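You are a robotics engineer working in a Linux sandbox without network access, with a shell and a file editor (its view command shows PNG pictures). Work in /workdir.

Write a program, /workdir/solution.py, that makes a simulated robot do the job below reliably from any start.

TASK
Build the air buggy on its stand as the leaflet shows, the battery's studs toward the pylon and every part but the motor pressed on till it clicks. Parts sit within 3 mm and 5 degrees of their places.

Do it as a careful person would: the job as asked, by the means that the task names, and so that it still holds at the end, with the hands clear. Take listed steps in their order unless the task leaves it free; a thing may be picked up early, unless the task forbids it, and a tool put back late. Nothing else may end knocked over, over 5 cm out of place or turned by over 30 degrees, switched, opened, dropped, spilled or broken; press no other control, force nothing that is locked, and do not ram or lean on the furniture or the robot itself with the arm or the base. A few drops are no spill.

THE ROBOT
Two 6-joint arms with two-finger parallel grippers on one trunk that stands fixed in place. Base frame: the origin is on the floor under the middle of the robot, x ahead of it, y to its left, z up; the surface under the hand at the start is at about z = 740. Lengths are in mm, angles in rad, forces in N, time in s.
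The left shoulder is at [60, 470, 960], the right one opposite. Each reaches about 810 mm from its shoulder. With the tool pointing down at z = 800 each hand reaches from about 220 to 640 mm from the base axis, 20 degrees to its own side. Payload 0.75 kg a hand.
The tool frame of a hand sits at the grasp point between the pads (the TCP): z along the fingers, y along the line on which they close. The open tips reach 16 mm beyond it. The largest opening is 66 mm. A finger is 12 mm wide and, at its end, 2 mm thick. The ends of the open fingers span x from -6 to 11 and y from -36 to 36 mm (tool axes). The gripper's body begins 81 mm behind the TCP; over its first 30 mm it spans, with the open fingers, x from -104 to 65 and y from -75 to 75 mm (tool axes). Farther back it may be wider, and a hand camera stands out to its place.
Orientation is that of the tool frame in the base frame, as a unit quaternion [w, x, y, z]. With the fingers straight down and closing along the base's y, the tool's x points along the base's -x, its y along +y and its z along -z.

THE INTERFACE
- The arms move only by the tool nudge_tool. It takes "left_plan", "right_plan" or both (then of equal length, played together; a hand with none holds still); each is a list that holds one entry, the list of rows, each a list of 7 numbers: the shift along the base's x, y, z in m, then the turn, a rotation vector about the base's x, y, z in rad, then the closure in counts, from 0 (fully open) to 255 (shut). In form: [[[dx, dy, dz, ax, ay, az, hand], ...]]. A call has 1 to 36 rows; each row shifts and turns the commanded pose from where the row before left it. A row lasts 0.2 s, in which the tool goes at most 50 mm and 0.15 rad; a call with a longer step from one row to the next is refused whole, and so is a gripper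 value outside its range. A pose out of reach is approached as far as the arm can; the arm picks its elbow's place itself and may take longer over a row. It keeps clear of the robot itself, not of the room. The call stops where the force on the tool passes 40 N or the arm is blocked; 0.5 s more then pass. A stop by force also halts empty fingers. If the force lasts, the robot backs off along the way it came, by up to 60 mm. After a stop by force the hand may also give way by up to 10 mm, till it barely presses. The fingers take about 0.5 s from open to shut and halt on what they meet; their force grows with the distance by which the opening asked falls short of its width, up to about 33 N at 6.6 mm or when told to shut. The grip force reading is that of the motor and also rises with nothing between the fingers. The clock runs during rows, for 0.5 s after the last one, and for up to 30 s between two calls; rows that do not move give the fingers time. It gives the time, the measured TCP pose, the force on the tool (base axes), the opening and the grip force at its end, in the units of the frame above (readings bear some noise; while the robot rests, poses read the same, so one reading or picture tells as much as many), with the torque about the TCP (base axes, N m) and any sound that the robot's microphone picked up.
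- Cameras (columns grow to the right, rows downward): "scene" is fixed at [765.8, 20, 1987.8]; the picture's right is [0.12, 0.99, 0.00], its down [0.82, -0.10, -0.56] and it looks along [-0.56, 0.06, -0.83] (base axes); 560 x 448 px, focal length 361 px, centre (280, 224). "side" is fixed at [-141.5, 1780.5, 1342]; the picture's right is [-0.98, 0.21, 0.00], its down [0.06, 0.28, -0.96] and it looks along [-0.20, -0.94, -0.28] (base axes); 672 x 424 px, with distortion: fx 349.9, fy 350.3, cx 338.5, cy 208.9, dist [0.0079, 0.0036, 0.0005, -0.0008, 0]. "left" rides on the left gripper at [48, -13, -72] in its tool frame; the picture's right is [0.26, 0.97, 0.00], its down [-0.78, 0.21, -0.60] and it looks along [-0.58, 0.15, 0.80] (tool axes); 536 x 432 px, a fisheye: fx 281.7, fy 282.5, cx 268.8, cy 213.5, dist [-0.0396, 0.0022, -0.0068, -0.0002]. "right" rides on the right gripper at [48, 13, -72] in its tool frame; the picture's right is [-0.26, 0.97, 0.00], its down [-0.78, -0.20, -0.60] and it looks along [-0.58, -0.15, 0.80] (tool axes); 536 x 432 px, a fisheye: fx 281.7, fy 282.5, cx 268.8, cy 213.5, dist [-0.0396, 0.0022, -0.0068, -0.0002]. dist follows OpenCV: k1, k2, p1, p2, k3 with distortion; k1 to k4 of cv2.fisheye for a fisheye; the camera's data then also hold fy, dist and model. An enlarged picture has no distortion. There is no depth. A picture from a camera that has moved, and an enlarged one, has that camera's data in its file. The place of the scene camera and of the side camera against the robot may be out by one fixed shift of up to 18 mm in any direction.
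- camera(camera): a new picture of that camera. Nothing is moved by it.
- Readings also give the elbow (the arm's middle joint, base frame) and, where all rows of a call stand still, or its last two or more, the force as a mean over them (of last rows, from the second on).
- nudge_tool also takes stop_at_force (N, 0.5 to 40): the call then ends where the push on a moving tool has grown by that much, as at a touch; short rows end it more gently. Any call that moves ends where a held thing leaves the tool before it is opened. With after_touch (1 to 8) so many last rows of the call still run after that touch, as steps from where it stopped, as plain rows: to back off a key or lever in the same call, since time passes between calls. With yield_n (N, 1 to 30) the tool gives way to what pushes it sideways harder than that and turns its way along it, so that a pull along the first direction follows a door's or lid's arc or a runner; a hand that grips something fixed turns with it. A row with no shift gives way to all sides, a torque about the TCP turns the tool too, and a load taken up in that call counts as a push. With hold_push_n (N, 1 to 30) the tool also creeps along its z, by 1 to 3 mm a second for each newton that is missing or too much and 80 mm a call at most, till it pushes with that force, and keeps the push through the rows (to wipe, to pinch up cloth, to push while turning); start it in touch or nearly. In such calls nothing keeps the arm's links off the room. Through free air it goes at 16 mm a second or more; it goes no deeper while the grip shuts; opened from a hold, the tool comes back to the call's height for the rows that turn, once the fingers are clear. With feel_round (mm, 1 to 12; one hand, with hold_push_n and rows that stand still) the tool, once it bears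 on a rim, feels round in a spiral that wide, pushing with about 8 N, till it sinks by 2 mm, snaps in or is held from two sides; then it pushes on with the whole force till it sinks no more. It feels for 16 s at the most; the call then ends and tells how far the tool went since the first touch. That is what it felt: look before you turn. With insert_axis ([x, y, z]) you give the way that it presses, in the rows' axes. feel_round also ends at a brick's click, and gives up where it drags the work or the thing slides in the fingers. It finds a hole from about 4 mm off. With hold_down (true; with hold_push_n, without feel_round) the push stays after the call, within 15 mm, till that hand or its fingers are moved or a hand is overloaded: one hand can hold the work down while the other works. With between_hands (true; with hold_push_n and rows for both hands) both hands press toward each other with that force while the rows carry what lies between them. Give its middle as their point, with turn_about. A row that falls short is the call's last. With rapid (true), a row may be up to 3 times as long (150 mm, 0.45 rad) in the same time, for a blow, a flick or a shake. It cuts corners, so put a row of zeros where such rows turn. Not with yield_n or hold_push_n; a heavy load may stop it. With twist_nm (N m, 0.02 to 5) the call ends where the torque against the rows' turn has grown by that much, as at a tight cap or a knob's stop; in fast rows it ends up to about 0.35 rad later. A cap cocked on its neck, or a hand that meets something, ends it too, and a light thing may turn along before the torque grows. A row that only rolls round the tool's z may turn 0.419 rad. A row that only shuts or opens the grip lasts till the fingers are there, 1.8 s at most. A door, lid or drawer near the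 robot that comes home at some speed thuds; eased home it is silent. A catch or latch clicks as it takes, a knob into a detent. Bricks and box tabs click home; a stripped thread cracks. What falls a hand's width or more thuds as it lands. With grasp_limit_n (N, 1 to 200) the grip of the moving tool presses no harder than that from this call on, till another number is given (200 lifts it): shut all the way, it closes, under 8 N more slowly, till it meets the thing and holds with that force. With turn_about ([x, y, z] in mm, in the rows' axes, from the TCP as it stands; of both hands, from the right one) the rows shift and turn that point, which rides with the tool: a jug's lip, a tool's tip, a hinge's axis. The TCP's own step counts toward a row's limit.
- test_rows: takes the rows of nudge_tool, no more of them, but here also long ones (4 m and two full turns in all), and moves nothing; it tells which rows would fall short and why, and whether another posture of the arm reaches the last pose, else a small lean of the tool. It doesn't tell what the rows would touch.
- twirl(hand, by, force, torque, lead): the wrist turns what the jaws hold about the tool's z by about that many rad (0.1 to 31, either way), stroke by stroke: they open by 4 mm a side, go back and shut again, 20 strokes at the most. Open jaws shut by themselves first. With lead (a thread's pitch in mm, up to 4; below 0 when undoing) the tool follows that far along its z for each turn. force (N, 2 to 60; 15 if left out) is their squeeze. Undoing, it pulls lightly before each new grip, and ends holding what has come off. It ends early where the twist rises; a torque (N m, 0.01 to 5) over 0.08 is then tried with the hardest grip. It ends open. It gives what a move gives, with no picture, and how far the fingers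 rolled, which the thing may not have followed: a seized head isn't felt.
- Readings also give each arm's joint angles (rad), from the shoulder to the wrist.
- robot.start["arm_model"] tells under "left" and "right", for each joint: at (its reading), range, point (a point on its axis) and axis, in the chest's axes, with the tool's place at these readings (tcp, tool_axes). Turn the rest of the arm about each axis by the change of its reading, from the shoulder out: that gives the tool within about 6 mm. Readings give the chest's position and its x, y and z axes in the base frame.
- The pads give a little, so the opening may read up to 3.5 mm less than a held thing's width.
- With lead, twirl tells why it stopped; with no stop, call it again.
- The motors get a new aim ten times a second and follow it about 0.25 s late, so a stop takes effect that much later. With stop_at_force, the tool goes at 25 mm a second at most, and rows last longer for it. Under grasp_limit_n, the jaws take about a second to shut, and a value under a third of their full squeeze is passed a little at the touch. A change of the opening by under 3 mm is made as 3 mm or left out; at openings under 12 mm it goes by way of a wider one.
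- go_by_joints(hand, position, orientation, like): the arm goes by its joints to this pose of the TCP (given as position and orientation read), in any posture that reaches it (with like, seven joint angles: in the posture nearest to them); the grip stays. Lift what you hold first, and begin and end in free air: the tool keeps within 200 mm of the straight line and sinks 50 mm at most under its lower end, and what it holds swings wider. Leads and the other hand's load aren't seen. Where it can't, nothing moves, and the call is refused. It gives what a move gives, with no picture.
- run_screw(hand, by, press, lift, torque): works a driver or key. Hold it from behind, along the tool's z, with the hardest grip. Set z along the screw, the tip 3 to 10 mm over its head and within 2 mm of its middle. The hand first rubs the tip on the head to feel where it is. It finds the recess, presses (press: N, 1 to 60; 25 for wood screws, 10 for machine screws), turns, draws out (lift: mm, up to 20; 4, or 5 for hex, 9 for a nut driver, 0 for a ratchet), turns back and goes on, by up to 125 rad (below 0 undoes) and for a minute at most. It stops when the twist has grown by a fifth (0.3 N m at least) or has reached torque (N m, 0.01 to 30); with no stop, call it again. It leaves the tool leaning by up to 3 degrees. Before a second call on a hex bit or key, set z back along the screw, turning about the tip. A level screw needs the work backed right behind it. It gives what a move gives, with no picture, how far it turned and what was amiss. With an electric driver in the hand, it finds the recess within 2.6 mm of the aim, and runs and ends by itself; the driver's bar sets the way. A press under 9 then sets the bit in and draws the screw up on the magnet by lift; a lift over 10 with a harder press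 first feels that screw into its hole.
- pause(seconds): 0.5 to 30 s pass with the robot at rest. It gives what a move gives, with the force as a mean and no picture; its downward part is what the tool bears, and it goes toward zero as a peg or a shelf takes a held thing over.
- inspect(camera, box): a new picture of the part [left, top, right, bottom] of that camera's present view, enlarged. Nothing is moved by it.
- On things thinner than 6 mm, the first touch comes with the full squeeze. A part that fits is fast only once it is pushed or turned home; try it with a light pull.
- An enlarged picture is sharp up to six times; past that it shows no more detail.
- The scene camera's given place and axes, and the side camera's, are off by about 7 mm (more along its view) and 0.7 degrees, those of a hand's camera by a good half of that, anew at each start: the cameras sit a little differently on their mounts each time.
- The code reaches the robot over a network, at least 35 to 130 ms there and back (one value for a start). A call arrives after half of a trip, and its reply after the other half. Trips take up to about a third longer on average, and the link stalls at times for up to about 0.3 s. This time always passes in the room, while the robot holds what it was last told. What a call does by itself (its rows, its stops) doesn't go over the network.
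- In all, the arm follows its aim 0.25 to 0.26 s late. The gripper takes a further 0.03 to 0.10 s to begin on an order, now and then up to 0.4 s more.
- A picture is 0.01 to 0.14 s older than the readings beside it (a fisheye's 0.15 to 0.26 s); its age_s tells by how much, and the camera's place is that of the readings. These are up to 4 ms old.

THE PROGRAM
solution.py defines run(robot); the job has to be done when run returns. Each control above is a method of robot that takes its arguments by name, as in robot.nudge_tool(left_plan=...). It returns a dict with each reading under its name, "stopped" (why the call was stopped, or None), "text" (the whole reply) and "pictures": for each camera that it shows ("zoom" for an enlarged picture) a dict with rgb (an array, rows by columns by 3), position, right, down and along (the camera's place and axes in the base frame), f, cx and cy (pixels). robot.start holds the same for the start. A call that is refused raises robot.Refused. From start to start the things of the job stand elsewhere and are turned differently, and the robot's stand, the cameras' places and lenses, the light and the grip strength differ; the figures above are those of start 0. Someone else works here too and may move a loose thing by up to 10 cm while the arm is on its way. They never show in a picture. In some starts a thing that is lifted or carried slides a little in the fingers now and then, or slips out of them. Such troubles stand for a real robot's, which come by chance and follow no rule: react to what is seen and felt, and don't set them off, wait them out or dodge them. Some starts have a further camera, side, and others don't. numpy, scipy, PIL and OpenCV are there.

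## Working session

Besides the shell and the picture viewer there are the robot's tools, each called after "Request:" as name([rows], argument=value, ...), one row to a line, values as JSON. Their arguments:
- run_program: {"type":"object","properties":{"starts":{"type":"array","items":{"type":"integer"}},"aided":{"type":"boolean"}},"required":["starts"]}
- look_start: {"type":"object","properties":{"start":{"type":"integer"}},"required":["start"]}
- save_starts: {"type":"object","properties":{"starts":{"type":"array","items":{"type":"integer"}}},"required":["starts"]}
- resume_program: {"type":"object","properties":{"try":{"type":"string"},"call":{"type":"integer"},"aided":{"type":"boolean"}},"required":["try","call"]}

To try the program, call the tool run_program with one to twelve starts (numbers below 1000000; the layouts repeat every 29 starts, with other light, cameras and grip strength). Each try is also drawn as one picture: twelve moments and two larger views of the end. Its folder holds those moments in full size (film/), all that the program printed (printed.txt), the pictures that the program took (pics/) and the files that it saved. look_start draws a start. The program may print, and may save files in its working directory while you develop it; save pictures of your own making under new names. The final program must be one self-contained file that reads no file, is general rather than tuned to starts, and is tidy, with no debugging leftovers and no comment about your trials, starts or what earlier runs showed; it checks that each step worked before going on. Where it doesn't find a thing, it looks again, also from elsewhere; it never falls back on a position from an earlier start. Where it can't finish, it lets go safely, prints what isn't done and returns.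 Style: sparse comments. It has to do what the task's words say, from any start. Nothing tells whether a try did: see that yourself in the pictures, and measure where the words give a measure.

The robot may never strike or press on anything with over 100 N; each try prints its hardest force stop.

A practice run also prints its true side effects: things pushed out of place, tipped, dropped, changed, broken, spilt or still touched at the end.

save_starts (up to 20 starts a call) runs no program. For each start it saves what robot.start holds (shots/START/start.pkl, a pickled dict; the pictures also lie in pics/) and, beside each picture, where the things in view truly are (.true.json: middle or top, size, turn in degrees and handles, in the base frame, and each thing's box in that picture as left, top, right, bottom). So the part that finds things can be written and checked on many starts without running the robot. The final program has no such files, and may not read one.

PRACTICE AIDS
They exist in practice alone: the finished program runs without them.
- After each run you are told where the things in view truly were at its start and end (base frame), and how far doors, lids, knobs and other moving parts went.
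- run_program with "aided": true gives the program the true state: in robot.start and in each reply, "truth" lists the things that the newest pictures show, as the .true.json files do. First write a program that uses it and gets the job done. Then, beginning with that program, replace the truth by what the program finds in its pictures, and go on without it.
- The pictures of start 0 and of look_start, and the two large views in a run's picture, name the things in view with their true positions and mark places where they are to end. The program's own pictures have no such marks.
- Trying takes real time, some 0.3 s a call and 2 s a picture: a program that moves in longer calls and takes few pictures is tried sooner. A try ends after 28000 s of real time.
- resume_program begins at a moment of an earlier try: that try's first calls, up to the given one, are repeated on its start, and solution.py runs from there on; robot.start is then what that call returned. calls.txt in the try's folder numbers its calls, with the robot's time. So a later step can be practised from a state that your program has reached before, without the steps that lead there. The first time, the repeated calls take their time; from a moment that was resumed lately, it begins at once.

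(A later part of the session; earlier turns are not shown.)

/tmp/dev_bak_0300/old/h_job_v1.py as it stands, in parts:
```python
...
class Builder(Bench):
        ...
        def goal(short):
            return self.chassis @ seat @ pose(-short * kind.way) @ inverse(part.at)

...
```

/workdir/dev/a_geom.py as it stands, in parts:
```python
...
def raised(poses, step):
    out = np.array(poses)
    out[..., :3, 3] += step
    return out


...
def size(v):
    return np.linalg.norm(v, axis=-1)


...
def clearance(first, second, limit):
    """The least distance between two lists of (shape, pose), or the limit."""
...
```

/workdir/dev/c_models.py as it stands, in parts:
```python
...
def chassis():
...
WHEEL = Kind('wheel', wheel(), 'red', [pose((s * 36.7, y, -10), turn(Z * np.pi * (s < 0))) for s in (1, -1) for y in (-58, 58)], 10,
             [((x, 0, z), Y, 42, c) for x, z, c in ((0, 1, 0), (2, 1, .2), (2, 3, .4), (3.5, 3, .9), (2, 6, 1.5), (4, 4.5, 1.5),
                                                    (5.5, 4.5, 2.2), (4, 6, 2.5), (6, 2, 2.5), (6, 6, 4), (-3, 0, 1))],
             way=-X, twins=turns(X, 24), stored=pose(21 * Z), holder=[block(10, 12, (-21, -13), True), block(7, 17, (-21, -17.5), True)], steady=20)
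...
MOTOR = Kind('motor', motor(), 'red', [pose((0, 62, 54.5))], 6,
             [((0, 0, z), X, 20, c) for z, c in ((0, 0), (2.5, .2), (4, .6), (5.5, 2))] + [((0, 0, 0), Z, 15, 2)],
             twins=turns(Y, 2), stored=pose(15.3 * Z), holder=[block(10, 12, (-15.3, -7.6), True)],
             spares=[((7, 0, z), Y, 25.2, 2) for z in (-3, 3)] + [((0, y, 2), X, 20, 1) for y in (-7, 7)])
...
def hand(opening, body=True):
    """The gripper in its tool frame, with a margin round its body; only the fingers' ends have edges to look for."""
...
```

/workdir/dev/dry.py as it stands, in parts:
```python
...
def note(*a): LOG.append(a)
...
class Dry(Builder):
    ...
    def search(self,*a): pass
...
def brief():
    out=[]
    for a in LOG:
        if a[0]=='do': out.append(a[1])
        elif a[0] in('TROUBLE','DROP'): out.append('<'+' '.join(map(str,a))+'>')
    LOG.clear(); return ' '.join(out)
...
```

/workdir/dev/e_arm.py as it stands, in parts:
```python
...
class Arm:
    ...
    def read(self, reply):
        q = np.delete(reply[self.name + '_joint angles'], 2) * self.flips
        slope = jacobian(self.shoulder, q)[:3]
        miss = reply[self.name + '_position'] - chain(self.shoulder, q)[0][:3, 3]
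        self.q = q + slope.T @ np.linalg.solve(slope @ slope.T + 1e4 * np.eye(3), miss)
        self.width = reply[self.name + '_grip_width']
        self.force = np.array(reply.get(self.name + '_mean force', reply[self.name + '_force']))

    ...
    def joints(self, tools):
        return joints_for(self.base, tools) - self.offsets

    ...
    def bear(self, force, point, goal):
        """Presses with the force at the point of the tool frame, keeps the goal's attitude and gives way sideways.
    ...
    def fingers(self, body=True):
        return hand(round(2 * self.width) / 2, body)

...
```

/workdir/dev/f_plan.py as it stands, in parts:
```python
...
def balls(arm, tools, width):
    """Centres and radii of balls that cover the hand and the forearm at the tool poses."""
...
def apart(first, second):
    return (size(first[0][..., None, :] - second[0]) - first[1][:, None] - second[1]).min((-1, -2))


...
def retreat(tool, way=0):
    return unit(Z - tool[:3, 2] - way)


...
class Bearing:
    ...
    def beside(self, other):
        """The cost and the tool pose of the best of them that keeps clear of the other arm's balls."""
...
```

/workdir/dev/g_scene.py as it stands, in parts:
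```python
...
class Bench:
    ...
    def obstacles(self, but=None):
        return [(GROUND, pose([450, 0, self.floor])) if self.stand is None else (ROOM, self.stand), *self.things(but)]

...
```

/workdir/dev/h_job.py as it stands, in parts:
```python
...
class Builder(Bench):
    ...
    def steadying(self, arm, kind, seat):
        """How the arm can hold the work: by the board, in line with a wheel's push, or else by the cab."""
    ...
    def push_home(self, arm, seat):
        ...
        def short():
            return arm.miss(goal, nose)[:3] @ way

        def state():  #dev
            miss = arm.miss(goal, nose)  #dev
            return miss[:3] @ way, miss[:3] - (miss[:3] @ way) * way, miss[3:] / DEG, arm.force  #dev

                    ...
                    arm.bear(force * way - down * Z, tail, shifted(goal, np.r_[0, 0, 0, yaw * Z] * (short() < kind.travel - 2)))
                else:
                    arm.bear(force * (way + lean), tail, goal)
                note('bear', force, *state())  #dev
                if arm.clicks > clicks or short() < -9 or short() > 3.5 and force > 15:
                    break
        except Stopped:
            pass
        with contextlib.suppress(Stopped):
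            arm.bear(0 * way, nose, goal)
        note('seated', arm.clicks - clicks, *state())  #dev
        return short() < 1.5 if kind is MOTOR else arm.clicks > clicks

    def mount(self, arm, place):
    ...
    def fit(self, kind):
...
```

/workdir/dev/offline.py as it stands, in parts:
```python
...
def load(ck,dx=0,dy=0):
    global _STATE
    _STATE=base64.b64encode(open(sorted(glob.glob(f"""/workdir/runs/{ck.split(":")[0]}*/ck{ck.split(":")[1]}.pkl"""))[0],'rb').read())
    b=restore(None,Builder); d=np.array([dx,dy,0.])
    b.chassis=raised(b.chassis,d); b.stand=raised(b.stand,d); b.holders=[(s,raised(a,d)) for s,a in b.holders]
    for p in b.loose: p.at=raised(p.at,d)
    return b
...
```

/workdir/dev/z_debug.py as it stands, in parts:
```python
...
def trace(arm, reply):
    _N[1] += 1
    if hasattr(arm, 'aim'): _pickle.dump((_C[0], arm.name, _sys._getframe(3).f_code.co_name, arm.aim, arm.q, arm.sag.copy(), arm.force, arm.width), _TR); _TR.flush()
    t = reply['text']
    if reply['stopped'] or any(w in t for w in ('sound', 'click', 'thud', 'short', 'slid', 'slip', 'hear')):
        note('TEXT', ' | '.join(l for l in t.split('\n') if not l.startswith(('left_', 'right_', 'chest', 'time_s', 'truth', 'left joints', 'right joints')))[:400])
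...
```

```bash
cd /workdir; ./ed <<'E'
sub('h_job.py',("""        with contextlib.suppress(Stopped):
            arm.bear(0 * way, nose, goal)
        note('seated', arm.clicks - clicks, *state())  #dev
        return short() < 1.5 if kind is MOTOR else arm.clicks > clicks
""","""        if kind is MOTOR and short() < 2.3:
            return True
        with contextlib.suppress(Stopped):
            arm.bear(0 * way, nose, goal)
        note('seated', arm.clicks - clicks, *state())  #dev
        return arm.clicks > clicks
"""))
E
./lg2 040_start66 340 395 ' in | bear ' | cut -c1-110; for s in 57 61 63; do grep -B5 "no free way" runs/040_start$s/log.txt | sed -E 's/np.float64//g; s/ +/ /g' | grep -v chain | cut -c1-120; done
```

```text
1942 lines
[344 p131 602s] shut 40.20 42 [0.99 -0.18 0.17 0.5 -0.65 -0.45]
[348 p132 609s] part wheel 0.79 [-0.25 -0.19 0.12 -0.11 -0.06 0.11]
[348 p132 609s] hub 1.00 166.12 169.85 0.98 0.56 True
[348 p132 609s] plan wheel 2.92
[348 p132 609s] do rS9
[348 p132 612s] detour right 6 [(9.430126798769406), (4.6305564629888325)]
[352 p133 623s] buggy 0.82 [-0.21 0.04 0.08 0.06 -0.2 1.35]
[354 p135 625s] part wheel 0.77 [-0.05 0.02 0.12 0.02 -0.08 -0.02]
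[354 p135 625s] hub 1.00 103.10 107.50 0.96 0.55 True
[355 p135 645s] detour left None [15.0, (6.078589661521824)]
[355 p135 645s] TROUBLE the left arm finds no free way
[360 p135 657s] plan wheel 7.03
[360 p135 657s] do rS9
[360 p135 661s] detour right 3 [15.0, (4.535383065938385)]
[363 p136 666s] buggy 0.83 [-0.06 0.28 0.06 0.09 -0.27 1.29]
[365 p138 668s] part wheel 0.77 [0.01 -0.01 -0.08 -0. -0.11 -0.]
[365 p138 668s] hub 1.00 106.00 111.03 0.95 0.55 True
[366 p138 691s] detour left None [15.0, (5.496696200367137)]
[366 p138 691s] TROUBLE the left arm finds no free way
[371 p138 705s] plan wheel 10.98
[371 p138 705s] do rS9
[371 p138 708s] detour right 3 [15.0, (4.48554603089055)]
[374 p139 712s] buggy 0.82 [-0.16 0.2 0.1 0.09 -0.27 1.3]
[376 p141 714s] part wheel 0.78 [0.01 -0. -0.02 -0. -0.07 -0.03]
[376 p141 714s] hub 1.00 109.04 113.63 0.96 0.55 True
[377 p141 747s] detour left None [15.0, (4.597591769599126)]
[377 p141 747s] TROUBLE the left arm finds no free way
[382 p141 783s] plan wheel 12.07
[382 p141 783s] do rR10
[386 p143 798s] part wheel 0.80 [-0.01 0.08 -0.25 0.1 0.1 0.01]
[386 p143 798s] hub 1.00 182.01 187.09 0.97 0.55 True
[389 p143 801s] down [-0.55 0.48 0.35 -0.22 0.17 0.22] [-2.7 -4.4 3.2]
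[392 p143 818s] plan wheel 6.34
[392 p143 818s] do rP32
[328 p132 575s] part wheel 0.80 [ 0.22 0.51 0.66 0.34 -0.13 -0.24]
[328 p132 575s] plan wheel 3.23
[328 p132 575s] do rS46
[328 p132 597s] detour right None [(11.988326577260663), (-0.9890969390975897)]
[328 p132 597s] TROUBLE the right arm finds no free way
[270 p125 464s] hub 1.00 121.66 124.24 0.98 0.49 True
[270 p125 464s] plan wheel 1.29
[270 p125 464s] do lS45
[270 p125 493s] detour left None [(13.550386675299487), (-1.2297582565512215)]
[270 p125 493s] TROUBLE the left arm finds no free way
[277 p150 466s] part wheel 0.84 [-0.11 -0.09 0.59 0.03 -0.31 0.37]
[277 p150 467s] plan wheel 3.43
[277 p150 467s] do rS46
[277 p150 487s] detour right None [(11.973537381135387), (-1.06270712831126)]
[277 p150 488s] TROUBLE the right arm finds no free way
```

```bash
cd /workdir; for a in "59 wheel" "62 wheel" "63 bumper" "66 bumper" "65 propeller"; do set -- $a; echo == $a; grep -B40 "$2 did not" runs/040_start$1/log.txt | grep -E " in | bear |seated|TROUBLE|do |steady" | tail -22 | sed -E 's/^\[([0-9]+) p[0-9]+ [0-9]+s\]/\1/; s/ +/ /g; s/\[ /[/g; s/ \]/]/g; s/([0-9]\.[0-9])[0-9]/\1/g' | cut -c1-85; done
```

```text
== 59 wheel
344 in 11.7 [0.0 0.4 0.9] [-0.0 -0.2 -0.1] [6.6 -4.6 -1.]
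345 in 11.4 [0.0 0.1 1.] [-0.0 -0.0 0.2] [8.1 -5.6 -1.8]
346 in 11.1 [0.0 -0.0 0.9] [-0.0 -0.0 0.2] [8. -5.7 -1.6]
347 in 10.8 [0. -0.1 1.0] [-0.1 0.2 0.0] [8.1 -5.8 -1.6]
348 in 10.4 [-0.0 -0.9 0.7] [-0.3 -0.0 -0.1] [2.2 -1.4 -3.4]
349 in 10.3 [-0.0 -0.3 -0.9] [-0.2 -0.1 -0.0] [-1.4 0.5 -2.7]
350 in 11.5 [0. 0.5 -1.1] [-0.0 0.2 -0.0] [7.4 -5.3 -3.]
351 in 11.4 [0. 0.4 -1.1] [0.0 0.3 0.1] [6.4 -5.3 -2.3]
352 in 10.8 [0. 0.2 -0.6] [0.0 0.2 0.0] [7.1 -5.5 -2.5]
353 in 10.8 [-0. 0.1 -0.7] [0.0 0.1 0.0] [7.1 -5.2 -1.4]
354 in 10.2 [0.0 0.2 -0.0] [0.0 0.0 -0.0] [6.1 -4.1 -2.]
355 in 7.9 [-0.0 -0.9 0.8] [-0.0 -0.5 -0.4] [0.2 0.1 -1.7]
356 in 7.7 [-0.0 -0.9 0.9] [-0.3 -0.1 -0.1] [5.3 -2.1 -0.4]
357 in 7.6 [0.0 0.3 0.8] [-0.1 0.4 0.4] [6.6 -4.6 -2.5]
358 in 6.4 [0.0 0.4 0.6] [0.1 -0.1 0.1] [7.3 -6.1 -2.2]
359 bear 4 6.6 [0.0 1.0 0.6] [-0.1 -0.1 -0.7] [5.8 -0.6 0.6]
360 bear 7 6.6 [0.0 1.1 0.5] [-0.2 0.2 -1.1] [7.9 1.4 -0.1]
361 bear 10 6.4 [0.0 1.2 0.4] [-0.2 0.3 -1.5] [12.9 1.4 1.1]
362 bear 13 6.1 [0.0 1.2 0.5] [-0.5 0.5 -1.9] [13.3 4.4 1.7]
363 bear 16 5.5 [0.0 0.5 0.3] [-0.6 0.5 -2.5] [19.3 -0.1 3.1]
364 seated 0 5.2 [-0.0 -0.9 -0.6] [-0.7 0.3 -2.0] [-1.9 1.3 -0.5]
368 TROUBLE the wheel did not go home
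== 62 wheel
183 do lP10
196 do lS32
219 steady right 30.0 [0.5 -1.3 1.0 -0.1 -0.3 0.6] [-2.3 -6.3 25.5]
224 in 12.1 [0. -0.3 0.] [-0.0 -0.4 0.3] [-2.9 0.1 -0.1]
225 in 12.3 [-0. -0.0 0.3] [-0.0 -0.2 0.1] [7. -2.3 -0.6]
226 in 11.8 [-0. -0.2 0.2] [0.0 -0.0 0.0] [7.7 -2.7 0.4]
227 in 11.7 [-0. -0.1 0.3] [0.0 -0.0 0.0] [7.2 -3. -1.6]
228 in 9.3 [-0. -0.6 0.1] [0.0 -0.2 -0.1] [7.3 -2.8 -1.3]
229 in 9.1 [-0. -0.6 0.1] [-0.0 -0.2 -0.0] [6. -2.8 -0.7]
230 in 8.7 [-0. -0.8 0.3] [-0.0 -0.1 -0.1] [7.4 -3. -2.2]
231 in 7.7 [-0. 0.2 0.2] [-0.0 -0.1 -0.0] [6.9 -2. -2.6]
232 in 7.0 [0. -0.7 0.0] [-0.1 -0.0 -0.3] [8.3 -2.8 -1.7]
233 in 6.7 [0. -0.8 -0.0] [-0.0 -0.0 -0.2] [5.8 -1.1 -1.5]
234 bear 4 6.7 [0. -0.6 -0.1] [-0.0 0.1 -0.3] [9. -0.7 0.1]
235 bear 7 6.6 [0. -0.4 -0.1] [-0.1 0.2 -0.8] [10.5 1.3 0.6]
236 bear 10 6.4 [0. -0.2 -0.0] [-0.1 0.3 -1.1] [14.1 1. 1.8]
237 bear 13 6.0 [-0. -0.1 0.1] [-0.2 0.2 -1.2] [14.7 2.6 0.5]
238 bear 16 5.4 [-0. 0.1 0.3] [-0.3 0.2 -1.2] [18. 2.8 0.5]
239 seated 0 2.8 [0. -0.3 -1.3] [-0.2 -0.0 -0.2] [-5.3 2.3 0.3]
243 TROUBLE the wheel did not go home
== 63 bumper
607 in 6.8 [0.1 0.3 0.] [0.0 -0.0 0.0] [-4.2 -4. 1.4]
608 bear 4 1.6 [1.5 0.4 0.0] [0.3 -0.4 -0.1] [-1.9 -1.6 3.]
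609 bear 7 1.2 [1.3 0.4 0.0] [0.2 -0.2 -0.1] [-2.1 -3.3 14.1]
610 bear 10 0.4 [1.1 0.2 0.] [0.1 -0.1 -0.1] [-0.4 -1.9 17.]
611 seated 1 0.6 [1.1 0.1 0.] [0.0 -0.0 -0.2] [-2.4 -0.6 0.4]
618 do rP10
637 do rS10
657 steady left 48.0 [-0.6 2.4 1.9 0.7 -0.4 -0.4] [1.2 -1.7 22.1]
662 in 11.9 [0.0 0.0 -0.] [0.0 -0.0 0.1] [1.6 0.9 1.4]
663 in 11.5 [-0.0 0.1 -0.] [0.0 -0. 0.1] [1.6 2.5 0.7]
664 in 9.3 [-1.0 -0.4 -0.] [-0.3 0.4 -0.2] [-0.1 0.3 2.3]
665 in 9.3 [-1.1 -0.4 -0.] [-0.3 0.5 -0.3] [-4.7 -2.7 3.4]
666 in 9.3 [-1.1 -0.5 -0.] [-0.1 0.2 -0.0] [-4.4 -2. 5.3]
667 in 9.2 [-1.1 -0.6 -0.] [-0.1 0.2 0.0] [-0.3 1.1 9.3]
668 in 9.1 [-1.2 -0.7 -0.] [-0.2 0.2 0.1] [-2.1 -2.4 12.5]
669 bear 4 9.1 [-1.3 -0.7 -0.] [-0.1 0.2 0.1] [-3.4 -2.4 11.3]
670 bear 7 9.1 [-1.3 -0.7 -0.] [-0.1 0.2 0.1] [-4. -2.9 15.8]
671 bear 10 8.8 [-1.3 -0.8 -0.] [-0.1 0.1 0.1] [-3.5 -3.3 18.4]
672 bear 13 8.9 [-1.4 -0.9 -0.] [-0.0 0.0 0.2] [-2.3 -1.8 20.2]
673 bear 16 8.8 [-1.5 -0.9 -0.] [-0.0 -0.0 0.2] [-2.8 -1.4 22.8]
674 seated 0 9.0 [-1.6 -1.0 -0.] [-0.0 0.0 0.2] [-0.6 -1.1 4.8]
678 TROUBLE the bumper did not go home
== 66 bumper
804 seated 1 0.4 [-0.0 -0.0 -0.] [-0.0 0.1 -0.1] [3.8 2.5 3.3]
811 do rP0
824 do rS1
838 steady left 55.0 [-1.8 1.8 1.9 0.4 0.2 -0.0] [1.6 -2. 24.5]
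843 in 17.7 [-1.3 -0.6 -0.] [-0.2 0.1 0.4] [5.7 2.4 -0.3]
844 in 14.6 [0.1 0.4 0.] [-0.1 -0.0 0.3] [5.5 2.3 -0.4]
845 in 13.2 [-0.2 0.2 -0.] [0.0 0.3 -0.3] [6.2 3.5 -0.8]
846 in 11.0 [0.6 0.6 0.] [0.1 -0.1 -0.0] [-7.7 -3.1 -0.7]
847 in 10.3 [0.4 -0.9 0.] [-0.1 -0.2 0.0] [-6.5 -4.2 -0.2]
848 in 10.3 [-0.5 -0.2 -0.] [-0.2 -0.1 0.1] [0.1 0.8 0.1]
849 in 9.9 [-1.2 0.7 -0.] [0.0 0.0 0.0] [-0.3 0.1 1.4]
850 in 9.8 [-1.4 0.5 -0.] [-0. 0.1 0.0] [3.1 1.3 5.8]
851 in 9.6 [-1.5 0.4 -0.] [-0.1 0.2 0.1] [5.1 1.9 9.4]
852 in 9.6 [-1.5 0.3 -0.] [-0.2 0.2 0.2] [3.6 1.3 10.5]
853 in 9.6 [-1.5 0.4 -0.] [-0.2 0.2 0.2] [1.6 0.7 8.7]
854 bear 4 9.6 [-1.5 0.3 -0.] [-0.2 0.2 0.2] [-3.3 -2.1 9.]
855 bear 7 9.5 [-1.5 0.3 -0.] [-0.3 0.0 0.1] [-4.7 -2.6 13.5]
856 bear 10 9.5 [-1.7 0.2 -0.] [-0.4 0.1 0.1] [0.6 -0.6 16.9]
857 bear 13 9.5 [-1.8 0.2 -0.] [-0.4 0.1 0.0] [2.1 0.6 20.]
858 bear 16 9.4 [-1.8 0.2 -0.] [-0.4 0.1 0.0] [1.2 0.1 21.2]
859 seated 0 9.7 [-1.7 0.1 -0.] [-0.3 0.0 0.0] [-2.3 -0.6 0.9]
863 TROUBLE the bumper did not go home
== 65 propeller
919 in 8.8 [-1.9 0.0 -2.7] [0.4 0.5 0.2] [1.4 0. 0.9]
920 in 9.5 [-0.6 0.0 0.2] [-0.1 -0.1 0.1] [1.3 0.3 -0.1]
921 in 8.6 [1.2 -0.0 0.2] [0.0 -0.0 0.4] [-0.2 -0.1 0.5]
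922 in 8.7 [0.5 -0.0 0.4] [0.1 -0.3 0.0] [1.8 1.1 1.4]
923 in 8.8 [0.1 -0. 0.2] [0.1 0.2 0.1] [-3.4 1.1 0.6]
924 in 7.9 [-2.0 0.0 -1.5] [0.3 -0.0 -0.0] [-1.3 0.7 0.8]
925 in 7.3 [-2.3 0.0 -1.9] [0.4 0.5 -0.0] [1.6 2.1 1.2]
926 in 7.4 [-1.8 0.0 0.7] [-0.2 -0.0 -0.2] [0.8 0.8 0.3]
927 in 7.2 [-1.5 0.0 0.7] [-0.2 -0.1 -0.1] [0.6 3. 0.7]
928 in 7.2 [-1.2 0.0 0.7] [-0.1 -0.1 -0.1] [2.4 2. 0.3]
929 in 6.8 [-0.7 0.0 -0.0] [0.0 0.1 0.0] [2.2 1.6 -0.5]
930 in 6.9 [-0.8 0.0 0.0] [0.1 -0.0 -0.1] [1.5 1.7 -0.3]
931 in 6.9 [-0.9 0.0 -0.1] [0.2 -0. -0.1] [-2.3 4.1 0.4]
932 in 7.0 [-0.9 0.0 0.4] [-0.0 -0.1 -0.0] [-2.7 5.4 0.8]
933 in 7.0 [-1.9 0.0 0.4] [-0.0 0.0 -0.1] [-1.4 3.8 0.8]
934 bear 4 6.8 [-2.1 0.0 0.4] [-0.1 0.1 -0.1] [-2. 6.4 2.]
935 bear 7 6.5 [-2.0 0.0 0.0] [-0.0 0.1 -0.1] [0.1 10.6 1.6]
936 bear 10 6.3 [-1.9 0.0 -0.4] [-0.0 0.0 -0.0] [-2.7 12.9 1.3]
937 bear 13 6.0 [-2.0 0.0 -0.3] [-0.1 -0. -0.0] [-1.8 17.1 1.4]
938 bear 16 5.4 [-2.2 0.0 -0.3] [-0.1 0.1 0.0] [-0.8 20.8 2.9]
939 seated 0 6.5 [-3.3 0.0 -0.5] [-0.2 0.3 0.2] [0.6 0.9 -1.3]
943 TROUBLE the propeller did not go home
```

```bash
cd /workdir; cat dev/dry.py | head -50; ls runs/040_start66/ck*; python - <<'E'
import glob,re,collections
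D=collections.defaultdict(list)
for f in sorted(glob.glob('/workdir/runs/040_*/log.txt')+glob.glob('/workdir/runs/034_*/log.txt')):
    kind=None;bears=[]
    for l in open(f):
        m=re.search(r'\] plan (\w+)',l)
        if m: kind=m.group(1); bears=[]
        m=re.search(r'\] bear (\d+) (\S+)',l)
        if m: bears.append((int(m.group(1)),float(m.group(2))))
        m=re.search(r'\] seated (\d+)',l)
        if m and int(m.group(1)) and bears: D[kind].append((bears[-1][0],bears[-2][1] if len(bears)>1 else -99))
for k,v in D.items():
    print(k,dict(collections.Counter(x[0] for x in v)),'short before snap',sorted(round(x[1],1) for x in v)[::max(1,len(v)//8)],max(x[1] for x in v))
E
```

```text
# dry run of planner+routes with a perfect robot and noisy stubs: python dry.py "[(dx,dy,seed),..]" [first part index] [drop chance]
import os; os.environ["OMP_NUM_THREADS"]=os.environ["OPENBLAS_NUM_THREADS"]="1"
exec(open('/workdir/dev/offline.py').read().split("if __name__")[0])
import traceback
rng=np.random.default_rng(0); LOG=[]
def note(*a): LOG.append(a)
def noise(s,t): return shifted(pose(),np.r_[rng.normal(size=3)*s,rng.normal(size=3)*t*DEG])
def _follow(self,path):
    self.q=path[-1].copy(); self.aim=self.q+self.sag
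def _settle(self,goal,*a,**k): self.q=self.joints(goal@noise(.4,.2)); assert not np.isnan(self.q).any(); return True
def _grip(self,width):
    B=self.bench; self.closure=0; self.width=min(width,OPEN)
    if width==0 and B.taking: self.width=B.taking-1.3; B.taking=0
Arm.follow=_follow; Arm.settle=_settle; Arm.grip=_grip; Arm.lower=_settle; Arm.send=lambda s,a:None; Arm.bear=lambda *a,**k:None
Arm.jump=lambda s,t:_follow(s,[s.joints(t)])
class Dry(Builder):
    taking=0; chance=0
    def pick(self,part,arm,tool,width,*a):
        self.taking=width
        try: Builder.pick(self,part,arm,tool,width,*a)
        finally: self.taking=0
    def see_loose(self,arm,part): part.at=part.at@noise(.1,.1); return True
    def see_held(self,arm,*a):
        p=self.held[arm]
        if rng.random()<self.chance:
            self.held[arm]=None; arm.width=0; self.tumble(p,carry(arm.tool,p.middle()),20); raise Trouble('dropped')
        if not getattr(p,'noised',None) is p.at: p.at=p.noised=p.at@noise(.45,.4)
        return True
    def see_buggy(self,*a): self.chassis=self.stand@noise(.3,0)@spin(Z*rng.normal()*.8*DEG)
    def push_home(self,arm,seat): arm.q=arm.joints(self.aim(arm,seat)); return True
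    def check_seat(self,*a): return True
    def search(self,*a): pass
    def examine(self,p,*a): p.sure=True; return True
    def review(self): pass
    def set_down(self,arm,place,steady):
        p=self.held[arm]; Builder.set_down(self,arm,place,steady)
        if not steady:
            R=[r@t for r in rests(p.kind) for t in p.kind.twins]; r=max(R,key=lambda r:r[2,:3]@place[2,:3])
            p.at=raised(spin(Z*rng.uniform(0,7))@r,np.r_[place[:2,3],self.floor]); self.loose.append(p); note('DROP','settles',p.at[2,:3].round(1))
    def drag(self,p):
        Builder.drag(self,p); note('do','DRAG'); p.at=raised(p.at,self.lost_at-p.middle()); self.loose.append(p)
    def tumble(self,p,here,far):
        R=rests(p.kind)
        for k in range(300):
            p.at=raised(spin(Z*rng.uniform(0,7))@R[rng.integers(len(R))],np.r_[here[:2]+rng.normal(size=2)*(far+k/4),self.floor])
            if clearance([p.body()],self.things(),1)>0: break
        self.loose.append(p); note('DROP',p.kind.name,(inverse(self.stand)@p.at)[:2,3].round(),p.at[2,:3].round(1))
def make(dx,dy,seed,first=0):
    global rng
    rng=np.random.default_rng(seed); b=load('030_start4:169',dx,dy-50); b.__class__=Dry
runs/040_start66/ck1028.pkl
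runs/040_start66/ck1080.pkl
runs/040_start66/ck1178.pkl
runs/040_start66/ck165.pkl
runs/040_start66/ck250.pkl
runs/040_start66/ck324.pkl
runs/040_start66/ck458.pkl
runs/040_start66/ck608.pkl
runs/040_start66/ck682.pkl
runs/040_start66/ck767.pkl
runs/040_start66/ck811.pkl
runs/040_start66/ck910.pkl
runs/040_start66/ck967.pkl
wheel {18: 48, 16: 31, 13: 1, 20: 7, 25: 1} short before snap [-3.3, -2.8, -2.6, -2.0, -1.7, -1.3, -0.8, -0.3] 1.02
battery {13: 5, 10: 16, 7: 1} short before snap [1.8, 2.9, 3.0, 3.1, 3.2, 3.3, 3.3, 3.4, 3.5, 3.7, 3.7] 4.2
cab {18: 11, 16: 4, 20: 6, 22: 1} short before snap [0.3, 0.3, 0.6, 0.7, 0.7, 0.8, 0.8, 0.9, 1.0, 1.1, 1.2] 1.2
switch {13: 13, 10: 4, 16: 4, 7: 1} short before snap [0.9, 0.9, 1.0, 1.1, 1.2, 1.2, 1.2, 1.4, 1.5, 1.6, 1.8] 1.87
bumper {10: 9, 13: 6, 7: 1} short before snap [-0.1, 0.1, 0.2, 0.3, 0.3, 0.5, 0.5, 0.8] 0.82
pylon {16: 12, 13: 2, 18: 2} short before snap [-0.1, 0.1, 0.2, 0.2, 0.3, 0.4, 0.5, 0.5] 0.68
clamp {13: 8, 16: 6, 10: 1, 18: 1} short before snap [0.7, 0.9, 1.1, 1.2, 1.2, 1.5, 1.6, 1.7] 1.94
propeller {10: 15, 13: 1} short before snap [-0.6, -0.2, 0.1, 0.2, 0.3, 0.3, 0.5, 0.7] 0.8
beacon {13: 8, 10: 5, 16: 2, 7: 1} short before snap [0.2, 0.3, 0.4, 0.6, 0.7, 0.8, 1.1, 1.1] 1.29
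```

```bash
cd /workdir/dev; sed -n 1,26p offline.py | cut -c1-220; cat > /tmp/t3.py <<'E'
exec(open('/workdir/dev/offline.py').read().split("if __name__")[0])
import pickle
b=load('040_start66:324',0,0)
T=[]
f=open('/workdir/runs/040_start66/trace.pkl','rb')
try:
    while 1: T.append(pickle.load(f))
except EOFError: pass
L,R=b.arms
for t in T:
    if t[0]<=355:
        a=L if t[1]=='left' else R; a.q=t[4]; a.width=t[7]
print(R.tool[:3,3],R.tool[:3,2],L.tool[:3,3],L.width)
seats=[b.chassis@s for s in b.seats(WHEEL)]
place=min(seats,key=lambda s:size(s[:3,3]-R.tool[:3,3])); print(place[:3,3])
w=min(b.loose,key=lambda p:(p.kind is not WHEEL)*1e3+p.at[1,3]); 
print([p.at[:3,3] for p in b.loose if p.kind is WHEEL])
way=place[:3,:3]@WHEEL.way
c,tool=b.steadying(L,WHEEL,place).beside(balls(R,raised(R.tool,14.5*way),R.width+8)); print(c,tool[:3,3],tool[:3,2],tool[:3,0])
other=balls(R,R.tool,R.width)
for back in (6,15,25,50,80):
    t=raised(tool,6*Z+back*retreat(tool)); print(back,apart(balls(L,t,0),other),clearance([(hand(0),t)],b.obstacles(),30),L.joints(t))
for d in (X,-X,Y,-Y,Z,-tool[:3,2]):
    print(d,[round(float(apart(balls(L,raised(tool,6*Z+s*d),0),other)),1) for s in (0,10,20,40,80)],[round(float(clearance([(hand(0),raised(tool,6*Z+s*d))],b.obstacles(),30)),1) for s in (0,10,20,40,80)])
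E
python /tmp/t3.py
```

```text
# offline planning test: python offline.py dx dy
import sys,os,glob,base64,time,pickle
os.chdir('/tmp')
src=''.join(open(f).read() for f in sorted(glob.glob('/workdir/dev/[a-y]_*.py')))+open('/workdir/dev/z_debug.py').read()
exec(compile(src,'sol','exec'))
def note(*a): print('   ',*a)
def load(ck,dx=0,dy=0):
    global _STATE
    _STATE=base64.b64encode(open(sorted(glob.glob(f"""/workdir/runs/{ck.split(":")[0]}*/ck{ck.split(":")[1]}.pkl"""))[0],'rb').read())
    b=restore(None,Builder); d=np.array([dx,dy,0.])
    b.chassis=raised(b.chassis,d); b.stand=raised(b.stand,d); b.holders=[(s,raised(a,d)) for s,a in b.holders]
    for p in b.loose: p.at=raised(p.at,d)
    return b
if __name__=='__main__':
  for dx,dy in eval(sys.argv[1]):
    b=load('014:133',dx,dy); print('layout',dx,dy)
    for kind in LEAFLET:
        t=time.time(); out=[]
        note=lambda *a: out.append(a)
        try: part,arm,tool,width,place,seated=b.plan(kind)
        except Trouble as e: print(kind.name,e); part=next(p for p in b.loose if p.kind is kind); seated=False
        ch=[o for o in out if o[0]=='chain']
        print(' ',kind.name,round(out[-1][2],1) if out and out[-1][0]=='plan' else None,[(m[0],int(m[1]),float(m[2]),m[3].astype(int).tolist()) for m in ch[-1][1]] if ch else None,ch and ch[-1][2],f'{time.time()-t:.1f}s'
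        last=ch[-1][1][-1][3] if ch else b.chassis[:3,3]
        seat=min(b.seats(kind),key=lambda s:size((b.chassis@s)[:3,3]-last))
        b.loose.remove(part); part.at=seat; b.mounted.append(part); b.buggy=joined([(CHASSIS.shape, pose())] + [p.body() for p in b.mounted])
[478.9  -68.23 809.46] [ 0.17  0.   -0.99] [ 227.53  398.26 1016.73] 0.0
[494.15 -70.67 788.45]
[array([437.53, 124.35, 787.3 ]), array([499.32, 124.26, 787.71])]
1.0916581706910615 [397.04 -65.72 782.32] [ 0.73 -0.13 -0.67] [-0.56 -0.68 -0.48]
6 8.848237076902265 11.47575828745433 [-1.22  0.98  1.11  1.03  0.87 -2.51]
15 7.819542828514599 19.69537184336357 [-1.22  0.96  1.13  1.03  0.88 -2.5 ]
25 5.74927715569865 28.828275794373916 [-1.23  0.94  1.14  1.02  0.89 -2.5 ]
50 6.509799827625244 30 [-1.24  0.88  1.18  1.    0.91 -2.48]
80 10.214017910219937 30 [-1.26  0.81  1.21  0.98  0.95 -2.46]
[1. 0. 0.] [7.0, -2.6, -12.0, -29.9, -49.4] [6.0, 6.0, 6.0, 6.0, 3.2]
[-1. -0. -0.] [7.0, 16.6, 26.3, 42.9, 77.4] [6.0, 6.0, 6.0, 12.4, 30.0]
[0. 1. 0.] [7.0, 4.9, 4.2, 6.6, 24.5] [6.0, 6.0, 6.0, 6.0, 6.1]
[-0. -1. -0.] [7.0, 5.8, -1.0, -12.0, nan] [6.0, 6.0, 6.0, 6.0, 5.9]
[0. 0. 1.] [7.0, 5.9, -0.8, -11.0, -22.5] [6.0, 16.0, 26.0, 30.0, 30.0]
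[-0.73  0.13  0.67] [7.0, 13.4, 14.8, 21.1, 41.9] [6.0, 12.7, 19.4, 26.6, 30.0]
```

```bash
cd /workdir/dev; sed -n 50,73p dry.py | cut -c1-200; for s in 57 61 63; do grep -E "CHECKPOINT|do |TROUBLE|detour" ../runs/040_start$s/log.txt | head -16 | sed -E 's/np.float64//g; s/^\[([0-9]+) p[0-9]+ [0-9]+s\]/\1/' | cut -c1-50| tr '\n' ';'; echo; done
```

```text
    rng=np.random.default_rng(seed); b=load('030_start4:169',dx,dy-50); b.__class__=Dry
    for a in b.arms: a.bench=b; a.jump(a.home); a.offsets=rng.normal(size=6)*[.015,.005,.008,.04,.025,.04]; a.jump(a.home); a.width=OPEN
    for p in b.loose:
        if p.kind is WHEEL and rng.random()<.5: p.at=p.at@spin(Z*np.pi)
    for kind in LEAFLET[:first]:
        p=next(p for p in b.loose if p.kind is kind); b.loose.remove(p); p.at=b.seats(kind)[0]; b.mounted.append(p)
    b.buggy=joined([(CHASSIS.shape, pose())] + [p.body() for p in b.mounted]); return b
def brief():
    out=[]
    for a in LOG:
        if a[0]=='do': out.append(a[1])
        elif a[0] in('TROUBLE','DROP'): out.append('<'+' '.join(map(str,a))+'>')
    LOG.clear(); return ' '.join(out)
if __name__=='__main__':
  first,last=eval(sys.argv[2]) if len(sys.argv)>2 else (0,13)
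  for dx,dy,seed in eval(sys.argv[1]):
    b=make(dx,dy,seed,first); b.chance=float(sys.argv[3]) if len(sys.argv)>3 else 0; t=time.time(); out=[]
    for kind in LEAFLET[first:last]:
        try: b.fit(kind); out.append(kind.name[:3]+':'+brief())
        except Exception as e:
            out.append(kind.name[:3]+':'+brief()+f' FAIL {e!r}')
            if not isinstance(e,Trouble): traceback.print_exc()
            checkpoint(b); os.replace(f'ck{_C[0]}.pkl',f'/tmp/fail_{dx}_{dy}_{seed}.pkl'); break
    print((dx,dy,seed),f'{time.time()-t:.0f}s',' | '.join(out),flush=True)
159 CHECKPOINT 159 wheel;176 do rP31;196 do rS18;243 CHECKPOINT 243 wheel;243 do rP48;261 do rS49;261 detour right 4 [(9.923320501616766), (4.066394;310 CHECKPOINT 310 wheel;310 do rP32;328 do rS46;328 detour right None [(11.988326577260663), (-0.9;328 TROUBLE the right arm finds no free way;330 do rS18;330 detour right 6 [(14.798442488685604), (4.25613;379 CHECKPOINT 379 wheel;379 do rP29;
172 CHECKPOINT 172 wheel;189 do lP1;208 do lS45;253 CHECKPOINT 253 wheel;253 do lP0;270 do lS45;270 detour left None [(13.550386675299487), (-1.22;270 TROUBLE the left arm finds no free way;272 do lS15;272 detour left 3 [15.0, (4.920641555136285)];316 CHECKPOINT 316 wheel;316 do lP40;333 do lS40;333 detour left 7 [(13.42687051533196), (4.8579037;379 CHECKPOINT 379 wheel;379 do lP1;
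171 CHECKPOINT 171 wheel;188 do rP31;209 do rS18;256 CHECKPOINT 256 wheel;256 do rP31;277 do rS46;277 detour right None [(11.973537381135387), (-1.0;277 TROUBLE the right arm finds no free way;279 do rS18;279 detour right 4 [15.0, (4.543261523557584)];326 CHECKPOINT 326 wheel;326 do rP30;348 do rS15;348 detour right 7 [(12.068530824826315), (4.89492;389 CHECKPOINT 389 wheel;389 do rP44;
```

```bash
cd /workdir/dev; cat > /tmp/t4.py <<'E'
exec(open('/workdir/dev/dry.py').read().split("if __name__=='__main__':\n  first")[0])
_route=route
def route(arm,goal,load,obstacles,other,floor):
    if load:
        for nm,bd in (('hand',(arm.fingers(),goal)),('part',(load[0][0],goal@load[0][1]))):
            print('  ',nm,[round(float(clearance([bd],[o],20)),1) for o in obstacles[:2]],min(round(float(clearance([bd],[o],20)),1) for o in obstacles[2:]),end='')
        print(goal[:3,3].round(),goal[:3,2].round(2),goal[:3,0].round(2))
    t=time.time()
    try: return _route(arm,goal,load,obstacles,other,floor)
    finally:
        if load: print('      ',round(time.time()-t,1),[a for a in LOG if a[0]=='detour'][-1:]); LOG[:]=[a for a in LOG if a[0]!='detour']
for ck in ('040_start57:310','040_start61:253'):
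    b=load(ck); b.__class__=Dry
    for a in b.arms: a.bench=b
    b.fit(WHEEL); print(brief())
E
python /tmp/t4.py 2>&1 | sed 's/np.float64//g'; sed -n 110,228p a_geom.py | grep -n -A22 "def clearance"
```

```text
   hand [11.4, 13.5] 1.8   part [6.6, 9.2] 20.0[ 367. -189.  804.] [ 0.18  0.69 -0.7 ] [ 0.98 -0.13  0.12]
       15.5 [('detour', 'right', None, [(13.676882203668946), (0.4419881904443175)])]
   hand [20.0, 15.0] 20.0   part [6.6, 9.2] 20.0[ 367. -182.  807.] [ 0.17  0.25 -0.95] [ 0.99 -0.06  0.16]
       3.2 [('detour', 'right', 6, [(13.676882203668946), (4.256130245016067)])]
rP32 rS45 <TROUBLE the right arm finds no free way> rS17
   hand [9.9, 12.8] 0.6   part [7.4, 9.2] 20.0[427.  92. 801.] [ 0.02 -0.71 -0.7 ] [-1.   -0.01 -0.01]
       12.3 [('detour', 'left', None, [(14.020678860528049), (-0.48387793287529346)])]
   hand [9.9, 12.8] 0.6   part [7.4, 9.2] 20.0[427.  92. 801.] [ 0.02 -0.71 -0.7 ] [-1.   -0.01 -0.01]
       12.5 [('detour', 'left', None, [(14.020678860528049), (-0.48387793287529346)])]
   hand [19.1, 11.6] 20.0   part [7.4, 9.2] 20.0[427.  86. 805.] [ 0.01 -0.27 -0.96] [-1.   -0.   -0.01]
       2.6 [('detour', 'left', 3, [(14.020678860528049), (4.920641555136399)])]
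lP0 lS45 <TROUBLE the left arm finds no free way> lS45 <TROUBLE the left arm finds no free way> lS15
106:def clearance(first, second, limit):
107-    """The least distance between two lists of (shape, pose), or the limit."""
108-    for (a, at), (b, bt) in itertools.product(first, second):
109-        if size(carry(at, a.middle) - carry(bt, b.middle)) < a.radius + b.radius + limit:
110-            between = inverse(at) @ bt
111-            limit = min(a.nearest(carry(between, b.skin), limit), b.nearest(carry(inverse(between), a.skin), limit))
112-        if limit <= 0:
113-            break
114-    return limit
115-
116-
117-def joined(bodies):
118-    return Shape([Solid(carry(at, s.points), s.plain, s.dull) for shape, at in bodies for s in shape.solids],
119-                 [(carry(at, line), at[:3, :3] @ normal) for shape, at in bodies for line, normal in shape.outlines])
```

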